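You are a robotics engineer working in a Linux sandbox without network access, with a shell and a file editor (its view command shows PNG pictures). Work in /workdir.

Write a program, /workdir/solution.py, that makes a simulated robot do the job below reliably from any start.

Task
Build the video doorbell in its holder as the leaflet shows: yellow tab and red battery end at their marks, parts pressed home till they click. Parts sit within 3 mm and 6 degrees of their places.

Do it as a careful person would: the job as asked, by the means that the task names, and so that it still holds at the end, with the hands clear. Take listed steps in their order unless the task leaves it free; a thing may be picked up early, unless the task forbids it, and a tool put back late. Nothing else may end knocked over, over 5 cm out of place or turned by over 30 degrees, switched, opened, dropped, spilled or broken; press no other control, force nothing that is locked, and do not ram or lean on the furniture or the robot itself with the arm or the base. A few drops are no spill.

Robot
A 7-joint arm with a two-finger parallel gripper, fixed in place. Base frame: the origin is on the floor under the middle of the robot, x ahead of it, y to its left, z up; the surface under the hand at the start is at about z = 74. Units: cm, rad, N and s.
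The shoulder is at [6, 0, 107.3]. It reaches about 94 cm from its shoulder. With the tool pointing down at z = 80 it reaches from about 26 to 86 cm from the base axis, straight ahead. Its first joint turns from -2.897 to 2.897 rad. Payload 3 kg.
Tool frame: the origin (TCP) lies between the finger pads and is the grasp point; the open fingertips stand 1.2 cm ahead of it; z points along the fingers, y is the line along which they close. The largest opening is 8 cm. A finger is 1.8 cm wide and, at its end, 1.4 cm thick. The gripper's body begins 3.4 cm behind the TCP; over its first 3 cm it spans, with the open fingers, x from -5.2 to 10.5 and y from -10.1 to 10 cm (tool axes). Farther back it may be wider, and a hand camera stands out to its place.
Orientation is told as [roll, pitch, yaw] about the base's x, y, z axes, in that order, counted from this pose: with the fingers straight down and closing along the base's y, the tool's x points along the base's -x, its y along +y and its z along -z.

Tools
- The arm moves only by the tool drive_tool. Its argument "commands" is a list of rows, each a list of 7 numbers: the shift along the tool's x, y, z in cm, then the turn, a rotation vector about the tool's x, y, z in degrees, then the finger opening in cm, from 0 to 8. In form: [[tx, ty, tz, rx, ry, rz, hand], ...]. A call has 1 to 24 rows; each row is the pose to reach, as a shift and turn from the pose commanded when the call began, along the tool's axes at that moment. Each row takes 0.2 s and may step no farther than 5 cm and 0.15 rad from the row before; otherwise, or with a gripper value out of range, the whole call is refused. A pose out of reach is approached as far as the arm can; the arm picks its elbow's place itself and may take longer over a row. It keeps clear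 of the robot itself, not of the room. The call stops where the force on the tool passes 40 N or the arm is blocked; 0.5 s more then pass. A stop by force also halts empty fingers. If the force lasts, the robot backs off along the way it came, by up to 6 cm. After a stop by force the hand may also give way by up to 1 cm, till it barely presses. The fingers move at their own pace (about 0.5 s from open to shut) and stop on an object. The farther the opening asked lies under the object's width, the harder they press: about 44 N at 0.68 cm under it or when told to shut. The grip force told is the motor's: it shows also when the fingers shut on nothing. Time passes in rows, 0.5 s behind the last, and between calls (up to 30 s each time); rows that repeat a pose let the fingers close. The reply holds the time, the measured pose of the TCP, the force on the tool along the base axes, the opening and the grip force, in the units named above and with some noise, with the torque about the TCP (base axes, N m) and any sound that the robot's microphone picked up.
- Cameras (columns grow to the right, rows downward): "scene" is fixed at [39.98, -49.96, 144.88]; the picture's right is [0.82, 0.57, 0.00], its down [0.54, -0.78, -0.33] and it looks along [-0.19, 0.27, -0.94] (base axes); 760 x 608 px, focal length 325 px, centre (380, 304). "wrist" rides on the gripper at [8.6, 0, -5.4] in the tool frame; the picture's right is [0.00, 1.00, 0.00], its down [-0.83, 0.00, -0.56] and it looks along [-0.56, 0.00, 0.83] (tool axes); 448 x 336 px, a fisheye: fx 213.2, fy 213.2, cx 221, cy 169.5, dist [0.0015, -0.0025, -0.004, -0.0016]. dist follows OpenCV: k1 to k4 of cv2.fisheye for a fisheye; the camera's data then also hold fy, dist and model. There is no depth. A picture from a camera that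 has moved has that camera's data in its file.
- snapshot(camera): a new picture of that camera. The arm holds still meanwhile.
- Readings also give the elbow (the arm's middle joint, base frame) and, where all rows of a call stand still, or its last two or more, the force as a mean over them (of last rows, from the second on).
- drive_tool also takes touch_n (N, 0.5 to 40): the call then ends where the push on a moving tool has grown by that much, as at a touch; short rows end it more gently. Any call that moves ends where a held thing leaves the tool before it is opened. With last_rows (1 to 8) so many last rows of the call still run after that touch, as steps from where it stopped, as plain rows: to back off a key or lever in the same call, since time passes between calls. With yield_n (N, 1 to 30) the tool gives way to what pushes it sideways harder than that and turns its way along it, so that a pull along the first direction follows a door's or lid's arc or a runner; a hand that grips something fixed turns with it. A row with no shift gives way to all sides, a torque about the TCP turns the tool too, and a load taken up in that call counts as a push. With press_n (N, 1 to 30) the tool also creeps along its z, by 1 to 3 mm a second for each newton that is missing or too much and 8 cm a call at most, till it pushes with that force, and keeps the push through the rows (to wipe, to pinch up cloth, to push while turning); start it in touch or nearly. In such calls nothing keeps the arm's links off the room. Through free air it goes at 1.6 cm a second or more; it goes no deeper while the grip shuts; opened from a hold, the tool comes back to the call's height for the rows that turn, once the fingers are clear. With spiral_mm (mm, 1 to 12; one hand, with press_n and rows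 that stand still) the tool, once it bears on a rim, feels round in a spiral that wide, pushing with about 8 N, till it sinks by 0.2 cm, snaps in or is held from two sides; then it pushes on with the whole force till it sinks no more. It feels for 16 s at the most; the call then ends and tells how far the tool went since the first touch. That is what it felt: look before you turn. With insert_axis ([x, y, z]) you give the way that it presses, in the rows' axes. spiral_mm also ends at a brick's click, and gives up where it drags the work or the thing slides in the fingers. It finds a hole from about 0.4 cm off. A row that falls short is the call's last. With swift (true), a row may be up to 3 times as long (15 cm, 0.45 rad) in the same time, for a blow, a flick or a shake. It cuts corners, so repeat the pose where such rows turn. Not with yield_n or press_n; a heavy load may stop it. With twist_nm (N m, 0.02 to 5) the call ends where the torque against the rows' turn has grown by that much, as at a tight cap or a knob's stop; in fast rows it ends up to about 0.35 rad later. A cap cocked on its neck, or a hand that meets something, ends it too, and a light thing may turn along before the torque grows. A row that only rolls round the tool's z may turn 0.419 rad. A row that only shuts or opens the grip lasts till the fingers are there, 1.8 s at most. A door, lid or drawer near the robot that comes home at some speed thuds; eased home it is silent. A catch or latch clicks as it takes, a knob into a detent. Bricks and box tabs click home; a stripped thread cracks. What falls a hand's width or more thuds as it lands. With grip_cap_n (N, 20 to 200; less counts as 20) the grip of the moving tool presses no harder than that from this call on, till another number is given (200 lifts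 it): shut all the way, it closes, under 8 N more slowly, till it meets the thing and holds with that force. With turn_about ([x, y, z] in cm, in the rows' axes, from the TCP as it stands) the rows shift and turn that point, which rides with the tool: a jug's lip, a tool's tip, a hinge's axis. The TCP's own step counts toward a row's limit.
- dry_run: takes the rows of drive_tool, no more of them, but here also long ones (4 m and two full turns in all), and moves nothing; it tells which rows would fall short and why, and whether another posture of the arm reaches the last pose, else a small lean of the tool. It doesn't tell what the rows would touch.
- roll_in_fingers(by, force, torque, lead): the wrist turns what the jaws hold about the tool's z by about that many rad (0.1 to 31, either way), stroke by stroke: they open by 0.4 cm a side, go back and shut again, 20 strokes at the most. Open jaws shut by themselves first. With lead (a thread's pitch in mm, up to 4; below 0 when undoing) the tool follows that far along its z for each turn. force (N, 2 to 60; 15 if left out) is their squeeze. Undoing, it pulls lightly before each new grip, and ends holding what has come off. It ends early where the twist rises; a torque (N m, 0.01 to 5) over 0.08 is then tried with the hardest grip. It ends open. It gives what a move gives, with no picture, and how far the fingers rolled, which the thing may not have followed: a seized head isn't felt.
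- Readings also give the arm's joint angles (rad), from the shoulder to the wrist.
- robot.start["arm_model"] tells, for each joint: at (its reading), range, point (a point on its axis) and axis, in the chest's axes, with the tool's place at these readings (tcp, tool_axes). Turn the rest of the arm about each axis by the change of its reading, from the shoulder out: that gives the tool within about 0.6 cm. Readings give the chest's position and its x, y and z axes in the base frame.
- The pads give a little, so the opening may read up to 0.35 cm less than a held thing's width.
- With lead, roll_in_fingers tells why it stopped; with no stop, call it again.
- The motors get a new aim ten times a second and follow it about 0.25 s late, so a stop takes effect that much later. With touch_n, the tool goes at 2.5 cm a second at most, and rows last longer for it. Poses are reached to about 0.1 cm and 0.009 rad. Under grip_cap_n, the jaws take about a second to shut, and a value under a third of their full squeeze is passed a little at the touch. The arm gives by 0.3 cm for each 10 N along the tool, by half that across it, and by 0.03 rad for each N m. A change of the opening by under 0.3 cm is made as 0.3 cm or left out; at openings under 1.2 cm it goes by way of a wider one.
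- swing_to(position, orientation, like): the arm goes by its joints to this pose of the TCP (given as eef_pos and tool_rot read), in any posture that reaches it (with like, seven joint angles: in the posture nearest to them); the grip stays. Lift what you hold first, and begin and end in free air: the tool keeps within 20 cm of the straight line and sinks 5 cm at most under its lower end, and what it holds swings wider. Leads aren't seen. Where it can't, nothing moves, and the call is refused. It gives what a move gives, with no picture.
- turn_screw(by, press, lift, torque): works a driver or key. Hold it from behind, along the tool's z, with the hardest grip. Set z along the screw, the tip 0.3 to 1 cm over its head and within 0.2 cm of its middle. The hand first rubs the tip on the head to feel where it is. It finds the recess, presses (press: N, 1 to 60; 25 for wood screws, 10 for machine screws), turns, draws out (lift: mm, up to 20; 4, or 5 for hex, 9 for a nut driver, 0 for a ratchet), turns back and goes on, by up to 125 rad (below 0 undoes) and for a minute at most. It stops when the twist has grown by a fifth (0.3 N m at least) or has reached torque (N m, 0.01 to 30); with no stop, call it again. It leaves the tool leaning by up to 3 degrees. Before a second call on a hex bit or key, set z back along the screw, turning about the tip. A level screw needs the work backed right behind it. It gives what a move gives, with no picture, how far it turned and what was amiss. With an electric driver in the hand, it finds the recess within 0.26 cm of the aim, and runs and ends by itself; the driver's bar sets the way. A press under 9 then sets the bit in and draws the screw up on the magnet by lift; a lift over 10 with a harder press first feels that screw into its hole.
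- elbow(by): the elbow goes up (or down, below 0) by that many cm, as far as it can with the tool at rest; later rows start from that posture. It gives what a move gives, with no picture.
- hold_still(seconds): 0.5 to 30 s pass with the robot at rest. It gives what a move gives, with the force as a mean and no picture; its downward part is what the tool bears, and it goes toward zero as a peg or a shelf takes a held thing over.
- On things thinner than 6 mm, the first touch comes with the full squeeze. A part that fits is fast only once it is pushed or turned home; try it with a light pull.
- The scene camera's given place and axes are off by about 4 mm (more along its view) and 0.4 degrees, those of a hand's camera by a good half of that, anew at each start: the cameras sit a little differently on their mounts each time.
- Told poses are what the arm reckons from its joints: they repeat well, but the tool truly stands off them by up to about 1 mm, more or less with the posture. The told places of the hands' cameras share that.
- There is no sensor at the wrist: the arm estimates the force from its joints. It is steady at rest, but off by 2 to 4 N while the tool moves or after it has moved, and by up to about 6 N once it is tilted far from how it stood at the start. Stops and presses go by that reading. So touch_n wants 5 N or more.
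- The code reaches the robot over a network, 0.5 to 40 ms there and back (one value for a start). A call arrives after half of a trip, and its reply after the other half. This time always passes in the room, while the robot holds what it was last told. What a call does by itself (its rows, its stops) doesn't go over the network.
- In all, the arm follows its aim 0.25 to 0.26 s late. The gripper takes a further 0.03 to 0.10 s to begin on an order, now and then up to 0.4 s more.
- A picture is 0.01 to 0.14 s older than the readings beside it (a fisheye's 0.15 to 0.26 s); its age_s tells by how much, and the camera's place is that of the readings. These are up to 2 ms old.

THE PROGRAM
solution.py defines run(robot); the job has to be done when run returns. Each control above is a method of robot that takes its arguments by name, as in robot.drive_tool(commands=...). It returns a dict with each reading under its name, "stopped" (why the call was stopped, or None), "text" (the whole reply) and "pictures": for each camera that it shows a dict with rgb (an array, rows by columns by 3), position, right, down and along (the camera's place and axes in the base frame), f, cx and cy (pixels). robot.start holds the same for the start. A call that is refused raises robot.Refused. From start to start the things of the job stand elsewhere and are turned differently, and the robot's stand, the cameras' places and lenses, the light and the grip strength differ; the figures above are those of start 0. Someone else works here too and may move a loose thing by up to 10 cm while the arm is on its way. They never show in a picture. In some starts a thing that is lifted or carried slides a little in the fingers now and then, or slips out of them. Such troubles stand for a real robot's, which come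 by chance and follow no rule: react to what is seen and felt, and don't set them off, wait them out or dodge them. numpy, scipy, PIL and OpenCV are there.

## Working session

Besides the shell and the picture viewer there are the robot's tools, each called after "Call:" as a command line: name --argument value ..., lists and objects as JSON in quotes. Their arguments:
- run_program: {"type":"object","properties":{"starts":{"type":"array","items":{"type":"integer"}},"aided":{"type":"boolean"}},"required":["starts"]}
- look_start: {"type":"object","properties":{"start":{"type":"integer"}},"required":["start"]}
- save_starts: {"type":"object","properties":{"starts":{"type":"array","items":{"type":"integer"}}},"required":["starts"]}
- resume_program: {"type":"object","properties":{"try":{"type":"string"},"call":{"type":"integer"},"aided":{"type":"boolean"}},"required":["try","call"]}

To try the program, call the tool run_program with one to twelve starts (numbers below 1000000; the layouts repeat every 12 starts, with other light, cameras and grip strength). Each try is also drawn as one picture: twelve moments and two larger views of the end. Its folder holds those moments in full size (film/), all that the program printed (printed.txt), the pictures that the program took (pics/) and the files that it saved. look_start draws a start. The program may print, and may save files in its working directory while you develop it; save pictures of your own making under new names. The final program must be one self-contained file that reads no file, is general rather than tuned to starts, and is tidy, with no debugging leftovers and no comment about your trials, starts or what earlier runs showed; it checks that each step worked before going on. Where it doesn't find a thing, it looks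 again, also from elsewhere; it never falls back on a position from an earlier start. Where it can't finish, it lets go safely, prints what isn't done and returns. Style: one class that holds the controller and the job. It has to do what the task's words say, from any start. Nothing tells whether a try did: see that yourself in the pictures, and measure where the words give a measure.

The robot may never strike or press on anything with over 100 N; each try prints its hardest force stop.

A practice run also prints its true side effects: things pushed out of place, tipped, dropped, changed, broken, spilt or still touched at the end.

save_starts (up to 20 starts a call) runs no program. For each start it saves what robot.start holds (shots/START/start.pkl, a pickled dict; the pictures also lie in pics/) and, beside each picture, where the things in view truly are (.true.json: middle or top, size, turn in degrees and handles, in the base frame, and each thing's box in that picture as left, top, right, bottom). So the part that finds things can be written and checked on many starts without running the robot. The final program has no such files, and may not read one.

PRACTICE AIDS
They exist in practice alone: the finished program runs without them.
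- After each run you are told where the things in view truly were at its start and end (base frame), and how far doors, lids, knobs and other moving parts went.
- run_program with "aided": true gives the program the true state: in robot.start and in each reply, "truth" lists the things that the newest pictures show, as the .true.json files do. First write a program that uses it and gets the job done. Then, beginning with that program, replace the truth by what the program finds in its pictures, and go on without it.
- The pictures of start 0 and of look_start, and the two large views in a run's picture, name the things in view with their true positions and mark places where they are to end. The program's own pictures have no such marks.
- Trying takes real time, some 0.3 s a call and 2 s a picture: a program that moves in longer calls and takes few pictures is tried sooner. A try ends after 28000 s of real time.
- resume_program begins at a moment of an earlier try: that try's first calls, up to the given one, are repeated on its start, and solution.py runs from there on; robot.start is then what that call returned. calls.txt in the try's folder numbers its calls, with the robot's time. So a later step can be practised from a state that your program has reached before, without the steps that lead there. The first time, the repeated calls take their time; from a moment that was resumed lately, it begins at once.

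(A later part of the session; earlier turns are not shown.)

Call:
run_program --starts '[730008,730021,730034,730047,730060,730073,730086,730099,730112,730125,730138,730151]'

```text
start 730008: the program ran to its end; ended at 484 s after 284 calls; force stops 0; side effects: none; picture: runs/043_start730008/film.png
truly, at the start (base frame, cm): doorbell board middle [67.6, -28.6, 76.4], turned 134.0 degrees; speaker middle [55.1, -41.5, 75.6], turned -153.0 degrees; light ring middle [9.6, -70.4, 76.0], turned -91.0 degrees; lens seal middle [35.7, -39.2, 74.8], turned 79.0 degrees; doorbell module middle [26.6, -37.8, 75.0], turned 155.0 degrees; battery middle [27.2, -30.5, 74.8], turned 112.0 degrees; bell button middle [33.2, -57.6, 75.3], turned -71.0 degrees; doorbell cover middle [17.6, -63.1, 76.0], turned -137.0 degrees; lens bezel middle [68.3, -39.5, 74.5], turned -95.0 degrees; kit tray middle [14.2, -61.5, 74.8], turned -134.0 degrees
truly, at the end (base frame, cm): light ring middle [35.1, -50.8, 76.9], turned 22.0 degrees; bell button middle [35.1, -50.9, 77.3], turned 100.0 degrees; doorbell cover middle [38.1, -47.9, 76.9], turned -135.0 degrees; lens bezel middle [41.1, -44.9, 78.4], turned -38.0 degrees; doorbell shell middle [38.1, -47.9, 75.4], turned -135.0 degrees; kit tray middle [55.4, -30.6, 74.8], turned -135.0 degrees; leaflet middle [55.0, -69.4, 87.3], turned -125.0 degrees; kit tray middle [14.2, -61.5, 74.8], turned -134.0 degrees
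The doorbell is built.

start 730021: the program ran to its end; ended at 467 s after 283 calls; force stops 0; side effects: none; picture: runs/043_start730021/film.png
truly, at the start (base frame, cm): doorbell board middle [61.0, 21.8, 75.5], turned 67.0 degrees; speaker middle [59.7, 31.2, 75.6], turned -26.0 degrees; light ring middle [75.7, -21.5, 75.2], turned -11.0 degrees; lens seal middle [57.7, -30.6, 75.6], turned 38.0 degrees; doorbell module middle [48.3, -0.7, 75.0], turned 48.0 degrees; battery middle [42.2, 27.5, 74.8], turned -134.0 degrees; bell button middle [39.5, -6.3, 74.9], turned 95.0 degrees; doorbell cover middle [64.4, -25.3, 76.0], turned -93.0 degrees; lens bezel middle [63.0, 14.9, 75.3], turned -104.0 degrees; kit tray middle [60.8, -26.5, 74.8], turned -90.0 degrees; doorbell shell middle [60.8, -2.0, 75.4], turned -90.0 degrees
truly, at the end (base frame, cm): light ring middle [60.8, -6.2, 76.9], turned 78.0 degrees; bell button middle [60.8, -6.3, 77.3], turned 162.0 degrees; doorbell cover middle [60.8, -2.0, 76.9], turned -90.0 degrees; lens bezel middle [60.8, 2.2, 78.4], turned -42.0 degrees; doorbell shell middle [60.8, -2.0, 75.4], turned -90.0 degrees; leaflet middle [85.7, 9.5, 87.3], turned -88.0 degrees; kit tray middle [60.8, -26.5, 74.8], turned -90.0 degrees; kit tray middle [62.0, 22.3, 74.8], turned -89.0 degrees
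The doorbell is built.

start 730034: the program ran to its end; ended at 491 s after 300 calls; force stops 0; side effects: none; picture: runs/043_start730034/film.png
truly, at the start (base frame, cm): doorbell board middle [60.7, 27.6, 74.7], turned 6.0 degrees; speaker middle [76.4, -3.0, 74.8], turned -131.0 degrees; light ring middle [68.4, -24.9, 75.2], turned 160.0 degrees; lens seal middle [75.5, -8.2, 74.8], turned -121.0 degrees; doorbell module middle [77.7, -20.0, 75.0], turned -105.0 degrees; battery middle [51.8, 10.4, 74.8], turned -19.0 degrees; bell button middle [57.8, -41.7, 75.7], turned 152.0 degrees; doorbell cover middle [54.1, -12.7, 75.2], turned 113.0 degrees; lens bezel middle [38.6, 9.7, 74.5], turned -150.0 degrees; kit tray middle [52.5, -36.1, 74.8], turned -98.0 degrees; doorbell shell middle [65.8, -12.0, 75.4], turned -90.0 degrees
truly, at the end (base frame, cm): light ring middle [65.8, -16.2, 76.9], turned -103.0 degrees; bell button middle [65.8, -16.2, 77.3], turned -105.0 degrees; doorbell cover middle [65.8, -12.0, 76.9], turned -90.0 degrees; lens bezel middle [65.8, -7.8, 78.4], turned -78.0 degrees; doorbell shell middle [65.8, -12.0, 75.4], turned -90.0 degrees; leaflet middle [91.8, -8.3, 87.3], turned -90.0 degrees; kit tray middle [65.8, 12.5, 74.8], turned -90.0 degrees; kit tray middle [52.5, -36.1, 74.8], turned -98.0 degrees
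The doorbell is built.

start 730047: the program ran to its end; ended at 670 s after 386 calls; force stops 0; side effects: none; picture: runs/043_start730047/film.png
truly, at the start (base frame, cm): doorbell board middle [19.9, 70.0, 76.0], turned -141.0 degrees; speaker middle [38.7, 76.5, 74.8], turned 131.0 degrees; light ring middle [68.2, 20.6, 76.0], turned -154.0 degrees; lens seal middle [43.2, 35.9, 74.8], turned 38.0 degrees; doorbell module middle [37.2, 41.5, 75.0], turned 139.0 degrees; battery middle [55.9, 60.8, 74.8], turned -66.0 degrees; bell button middle [33.9, 44.8, 74.9], turned -133.0 degrees; doorbell cover middle [68.5, 32.6, 76.0], turned -68.0 degrees; lens bezel middle [17.3, 40.0, 74.5], turned -162.0 degrees; doorbell shell middle [44.4, 48.7, 75.4], turned -45.0 degrees; kit tray middle [27.1, 66.0, 74.8], turned -45.0 degrees
truly, at the end (base frame, cm): light ring middle [47.3, 45.7, 76.9], turned -57.0 degrees; bell button middle [47.3, 45.7, 77.3], turned -17.0 degrees; doorbell cover middle [44.4, 48.7, 76.9], turned -45.0 degrees; lens bezel middle [41.4, 51.7, 78.4], turned -111.0 degrees; doorbell shell middle [44.4, 48.7, 75.4], turned -45.0 degrees; leaflet middle [69.9, 65.9, 87.3], turned -46.0 degrees; kit tray middle [27.0, 66.0, 74.8], turned -45.0 degrees; kit tray middle [65.8, 30.0, 74.8], turned -65.0 degrees
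Setback: the board did not go home.
Setback: the button slipped out of the fingers.
Setback: the button slid in the fingers.
The doorbell is built.

start 730060: the program ran to its end; ended at 696 s after 384 calls; force stops 0; side effects: none; picture: runs/043_start730060/film.png
truly, at the start (base frame, cm): doorbell board middle [72.8, 50.5, 76.4], turned 174.0 degrees; speaker middle [62.2, 18.7, 74.8], turned -48.0 degrees; light ring middle [84.7, -17.1, 75.2], turned -129.0 degrees; lens seal middle [47.7, -20.3, 74.8], turned -66.0 degrees; doorbell module middle [82.8, 13.4, 75.0], turned 44.0 degrees; battery middle [65.0, 34.9, 75.6], turned -96.0 degrees; bell button middle [79.6, 18.0, 74.9], turned 9.0 degrees; doorbell cover middle [74.2, -11.8, 76.0], turned -93.0 degrees; lens bezel middle [60.3, 23.6, 74.5], turned 168.0 degrees; doorbell shell middle [70.8, 13.0, 75.4], turned -90.0 degrees; kit tray middle [64.6, 40.7, 74.8], turned -89.0 degrees
truly, at the end (base frame, cm): light ring middle [70.8, 8.8, 76.9], turned -63.0 degrees; bell button middle [70.8, 8.8, 77.3], turned 56.0 degrees; doorbell cover middle [70.8, 13.0, 76.9], turned -90.0 degrees; lens bezel middle [70.8, 17.2, 78.4], turned -145.0 degrees; doorbell shell middle [70.8, 13.0, 75.4], turned -90.0 degrees; leaflet middle [99.2, 10.3, 87.3], turned -87.0 degrees; kit tray middle [70.5, -12.9, 74.8], turned -90.0 degrees; kit tray middle [64.6, 40.7, 74.8], turned -89.0 degrees
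Setback: the board slipped out of the fingers.
Setback: the speaker slipped out of the fingers.
The doorbell is built.

start 730073: the program ran to its end; ended at 554 s after 332 calls; force stops 0; side effects: none; picture: runs/043_start730073/film.png
truly, at the start (base frame, cm): doorbell board middle [68.5, 9.4, 76.4], turned -96.0 degrees; speaker middle [45.8, 25.9, 74.8], turned 47.0 degrees; light ring middle [36.0, -31.0, 75.2], turned 8.0 degrees; lens seal middle [42.8, -26.4, 74.8], turned 163.0 degrees; doorbell module middle [48.3, -10.1, 75.0], turned 129.0 degrees; battery middle [59.7, 30.6, 75.6], turned 6.0 degrees; bell button middle [46.7, -4.2, 74.9], turned -20.0 degrees; doorbell cover middle [65.4, -31.8, 76.0], turned -95.0 degrees; lens bezel middle [60.0, 21.6, 75.3], turned 5.0 degrees; kit tray middle [62.0, 21.0, 74.8], turned -94.0 degrees; doorbell shell middle [60.8, -7.0, 75.4], turned -90.0 degrees
truly, at the end (base frame, cm): light ring middle [60.9, -11.3, 76.9], turned 118.0 degrees; bell button middle [60.9, -11.3, 77.3], turned 58.0 degrees; doorbell cover middle [60.8, -7.0, 76.9], turned -90.0 degrees; lens bezel middle [60.8, -2.8, 78.4], turned 63.0 degrees; doorbell shell middle [60.8, -7.0, 75.4], turned -90.0 degrees; leaflet middle [85.6, -1.1, 87.3], turned -86.0 degrees; kit tray middle [61.8, -32.9, 74.8], turned -92.0 degrees; kit tray middle [62.0, 21.0, 74.8], turned -94.0 degrees
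Setback: the board slipped out of the fingers.
Setback: the battery slid in the fingers.
The doorbell is built.

start 730086: the program ran to its end; ended at 558 s after 328 calls; force stops 0; side effects: none; picture: runs/043_start730086/film.png
truly, at the start (base frame, cm): doorbell board middle [49.6, 53.0, 75.2], turned -13.0 degrees; speaker middle [22.1, 47.5, 74.8], turned 33.0 degrees; light ring middle [64.8, 3.6, 75.2], turned 142.0 degrees; lens seal middle [61.3, 49.0, 74.8], turned -149.0 degrees; doorbell module middle [34.3, 63.2, 75.8], turned 162.0 degrees; battery middle [21.0, 70.1, 75.6], turned 67.0 degrees; bell button middle [74.4, 25.5, 75.7], turned 150.0 degrees; doorbell cover middle [63.7, 23.0, 76.0], turned 120.0 degrees; lens bezel middle [40.7, 35.7, 74.5], turned 140.0 degrees
truly, at the end (base frame, cm): light ring middle [50.9, 42.2, 76.9], turned -82.0 degrees; bell button middle [50.9, 42.2, 77.3], turned -19.0 degrees; doorbell cover middle [47.9, 45.1, 76.9], turned -45.0 degrees; lens bezel middle [44.9, 48.1, 78.4], turned -150.0 degrees; doorbell shell middle [47.9, 45.1, 75.4], turned -45.0 degrees; leaflet middle [62.3, 68.4, 87.3], turned -48.0 degrees; kit tray middle [63.6, 27.5, 74.8], turned -48.0 degrees; kit tray middle [27.4, 66.2, 74.8], turned -43.0 degrees
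Setback: the module slipped out of the fingers.
Setback: the button slid in the fingers.
Setback: the bezel slipped out of the fingers.
The doorbell is built.

start 730099: the program ran to its end; ended at 404 s after 264 calls; force stops 0; side effects: none; picture: runs/043_start730099/film.png
truly, at the start (base frame, cm): doorbell board middle [21.8, 48.4, 76.4], turned 81.0 degrees; speaker middle [49.7, 57.4, 74.8], turned 119.0 degrees; light ring middle [76.5, 20.6, 76.0], turned 90.0 degrees; lens seal middle [36.5, 34.5, 74.8], turned -52.0 degrees; doorbell module middle [53.6, 51.1, 75.0], turned 57.0 degrees; battery middle [11.3, 65.4, 74.8], turned 116.0 degrees; bell button middle [40.8, 39.7, 74.9], turned -153.0 degrees; doorbell cover middle [61.3, 18.6, 76.0], turned 156.0 degrees; lens bezel middle [41.3, 66.3, 74.5], turned 179.0 degrees; doorbell shell middle [47.9, 45.1, 75.4], turned -45.0 degrees; kit tray middle [67.0, 22.7, 74.8], turned -15.0 degrees
truly, at the end (base frame, cm): light ring middle [50.9, 42.1, 76.9], turned -179.0 degrees; bell button middle [50.9, 42.1, 77.3], turned -102.0 degrees; doorbell cover middle [48.0, 45.1, 76.9], turned -45.0 degrees; lens bezel middle [45.0, 48.1, 78.4], turned -126.0 degrees; doorbell shell middle [48.0, 45.1, 75.4], turned -45.0 degrees; leaflet middle [64.4, 68.5, 87.3], turned -44.0 degrees; kit tray middle [27.6, 56.8, 74.8], turned -49.0 degrees; kit tray middle [67.0, 22.7, 74.8], turned -15.0 degrees
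The doorbell is built.

start 730112: the program ran to its end; ended at 509 s after 298 calls; force stops 0; side effects: none; picture: runs/043_start730112/film.png
truly, at the start (base frame, cm): doorbell board middle [59.4, 23.9, 76.0], turned -9.0 degrees; speaker middle [49.5, 12.6, 74.8], turned 143.0 degrees; light ring middle [47.4, -3.9, 75.2], turned 117.0 degrees; lens seal middle [58.2, -45.3, 74.8], turned -140.0 degrees; doorbell module middle [68.9, 2.4, 75.0], turned 146.0 degrees; battery middle [66.9, 16.5, 75.6], turned -102.0 degrees; bell button middle [50.0, 1.3, 74.9], turned 150.0 degrees; doorbell cover middle [58.4, -25.4, 76.0], turned 154.0 degrees; lens bezel middle [48.7, 7.1, 74.5], turned -21.0 degrees; kit tray middle [64.2, 25.8, 74.8], turned -93.0 degrees; doorbell shell middle [60.8, -2.0, 75.4], turned -90.0 degrees
truly, at the end (base frame, cm): light ring middle [60.8, -6.3, 76.9], turned -177.0 degrees; bell button middle [60.9, -6.3, 77.3], turned -154.0 degrees; doorbell cover middle [60.8, -2.0, 76.9], turned -90.0 degrees; lens bezel middle [60.8, 2.2, 78.4], turned 42.0 degrees; doorbell shell middle [60.8, -2.0, 75.4], turned -90.0 degrees; leaflet middle [86.3, -11.0, 87.3], turned -86.0 degrees; kit tray middle [59.9, -25.4, 74.8], turned -90.0 degrees; kit tray middle [64.2, 25.8, 74.8], turned -93.0 degrees
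Setback: the fingers did not close on the light ring as planned.
The doorbell is built.

start 730125: the program ran to its end; ended at 443 s after 284 calls; force stops 0; side effects: none; picture: runs/043_start730125/film.png
truly, at the start (base frame, cm): doorbell board middle [54.9, 21.3, 76.4], turned -142.0 degrees; speaker middle [66.9, 34.5, 75.6], turned 118.0 degrees; light ring middle [82.7, -19.3, 75.2], turned -83.0 degrees; lens seal middle [51.0, -6.7, 74.8], turned 133.0 degrees; doorbell module middle [49.8, 11.9, 75.0], turned -129.0 degrees; battery middle [63.3, 40.2, 75.6], turned -43.0 degrees; bell button middle [59.5, -7.3, 75.3], turned -70.0 degrees; doorbell cover middle [54.6, -25.2, 76.0], turned -38.0 degrees; lens bezel middle [72.0, 8.6, 74.5], turned -177.0 degrees; kit tray middle [57.2, -24.3, 74.8], turned -71.0 degrees; doorbell shell middle [60.8, 3.0, 75.4], turned -90.0 degrees
truly, at the end (base frame, cm): light ring middle [60.8, -1.3, 76.9], turned 6.0 degrees; bell button middle [60.8, -1.3, 77.3], turned -77.0 degrees; doorbell cover middle [60.8, 3.0, 76.9], turned -90.0 degrees; lens bezel middle [60.8, 7.2, 78.4], turned -113.0 degrees; doorbell shell middle [60.8, 3.0, 75.4], turned -90.0 degrees; leaflet middle [88.4, 13.7, 87.3], turned -91.0 degrees; kit tray middle [57.2, -24.3, 74.8], turned -71.0 degrees; kit tray middle [63.0, 30.8, 74.8], turned -103.0 degrees
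Setback: the cover slid in the fingers.
The doorbell is built.

start 730138: the program ran to its end; ended at 578 s after 336 calls; force stops 0; side effects: none; picture: runs/043_start730138/film.png
truly, at the start (base frame, cm): doorbell board middle [18.4, 55.1, 75.6], turned 160.0 degrees; speaker middle [39.2, 51.1, 74.8], turned 170.0 degrees; light ring middle [37.8, 41.7, 75.2], turned -76.0 degrees; lens seal middle [46.8, 31.9, 74.8], turned -21.0 degrees; doorbell module middle [51.8, 61.2, 75.0], turned 158.0 degrees; battery middle [24.7, 82.9, 74.8], turned 83.0 degrees; bell button middle [55.0, 47.0, 74.9], turned -171.0 degrees; doorbell cover middle [69.9, 32.9, 76.0], turned -48.0 degrees; lens bezel middle [31.3, 52.8, 75.3], turned -8.0 degrees; doorbell shell middle [47.9, 45.1, 75.4], turned -45.0 degrees; kit tray middle [30.6, 62.4, 74.8], turned -45.0 degrees
truly, at the end (base frame, cm): light ring middle [51.0, 42.1, 76.9], turned 67.0 degrees; bell button middle [51.0, 42.1, 77.3], turned -110.0 degrees; doorbell cover middle [48.0, 45.1, 76.9], turned -45.0 degrees; lens bezel middle [45.0, 48.0, 78.4], turned 71.0 degrees; doorbell shell middle [48.0, 45.1, 75.4], turned -45.0 degrees; kit tray middle [30.6, 62.4, 74.8], turned -45.0 degrees; leaflet middle [72.8, 59.6, 87.3], turned -47.0 degrees; kit tray middle [68.2, 29.5, 74.8], turned -45.0 degrees
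Setback: the light ring slid in the fingers.
The doorbell is built.

start 730151: the program ran to its end; ended at 546 s after 301 calls; force stops 0; side effects: none; picture: runs/043_start730151/film.png
truly, at the start (base frame, cm): doorbell board middle [46.2, 33.8, 74.7], turned 129.0 degrees; speaker middle [62.9, 47.4, 74.8], turned 158.0 degrees; light ring middle [75.6, 27.0, 75.2], turned -69.0 degrees; lens seal middle [64.6, 41.4, 74.8], turned -33.0 degrees; doorbell module middle [55.3, 52.1, 75.0], turned -166.0 degrees; battery middle [33.7, 50.3, 75.6], turned -55.0 degrees; bell button middle [56.1, 28.1, 74.9], turned -119.0 degrees; doorbell cover middle [70.4, 20.6, 76.0], turned 157.0 degrees; lens bezel middle [14.3, 49.6, 74.5], turned 59.0 degrees; kit tray middle [66.8, 19.3, 74.8], turned -43.0 degrees
truly, at the end (base frame, cm): light ring middle [54.5, 38.7, 76.9], turned 25.0 degrees; bell button middle [54.5, 38.6, 77.3], turned -116.0 degrees; doorbell cover middle [51.4, 41.6, 76.9], turned -45.0 degrees; lens bezel middle [48.5, 44.5, 78.4], turned 92.0 degrees; doorbell shell middle [51.4, 41.6, 75.4], turned -45.0 degrees; kit tray middle [34.2, 59.0, 74.8], turned -45.0 degrees; leaflet middle [72.7, 59.0, 87.3], turned -42.0 degrees; kit tray middle [66.8, 19.3, 74.8], turned -43.0 degrees
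The doorbell is built.
```

```bash
cd /workdir/dev; python inner2.py 043; cp ../v/a.png ../v/b.png; python inner.py 043; cd ../runs; for k in "slipped out" "slid in" "did not close" "did not go home" "not where" "Stopped" "is built"; do echo "$k: $(cat 04[013]_*/printed.txt | grep -c "$k") events in $(grep -l "$k" 04[013]_*/printed.txt | wc -l) tries"; done; md5sum ../solution.py 04[013]_*/solution.py | cut -c1-32 | sort | uniq -c
```

```text
slipped out: 19 events in 11 tries
slid in: 8 events in 8 tries
did not close: 5 events in 5 tries
did not go home: 2 events in 2 tries
not where: 2 events in 2 tries
Stopped: 0 events in 0 tries
is built: 36 events in 36 tries
     37 49bf1d8b28b4b0b874f31df97efd3d96
```

View /workdir/v/a.png

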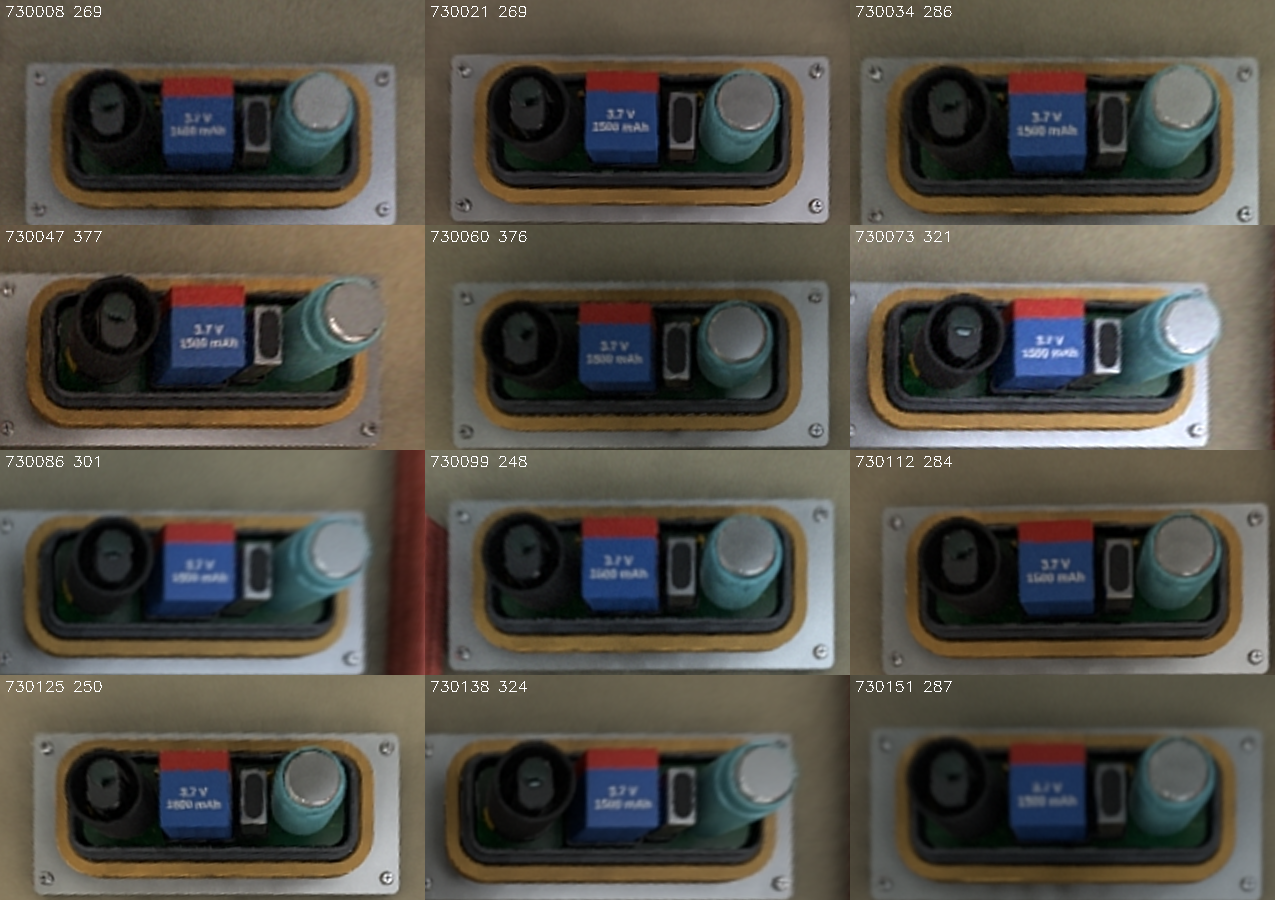

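View /workdir/v/b.png

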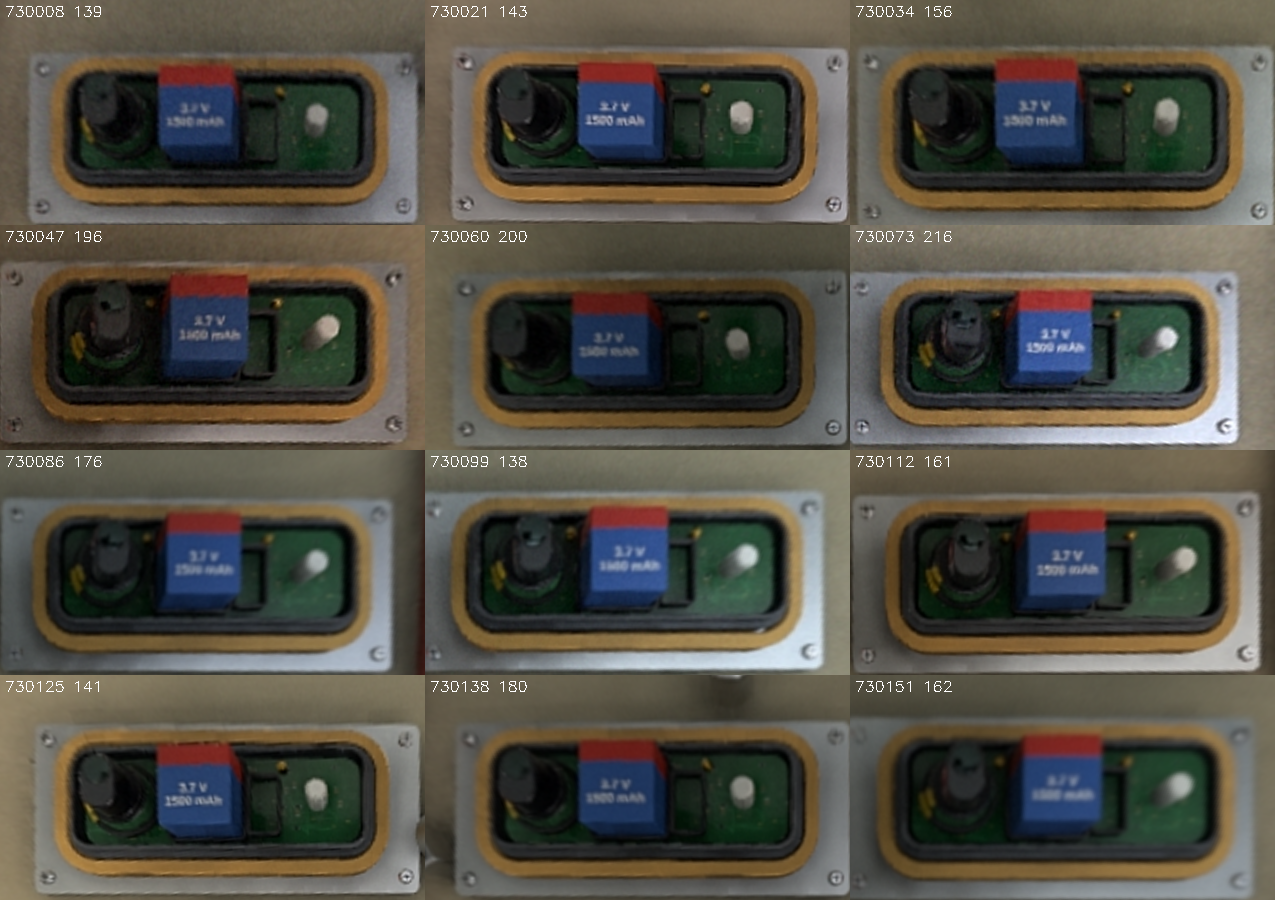

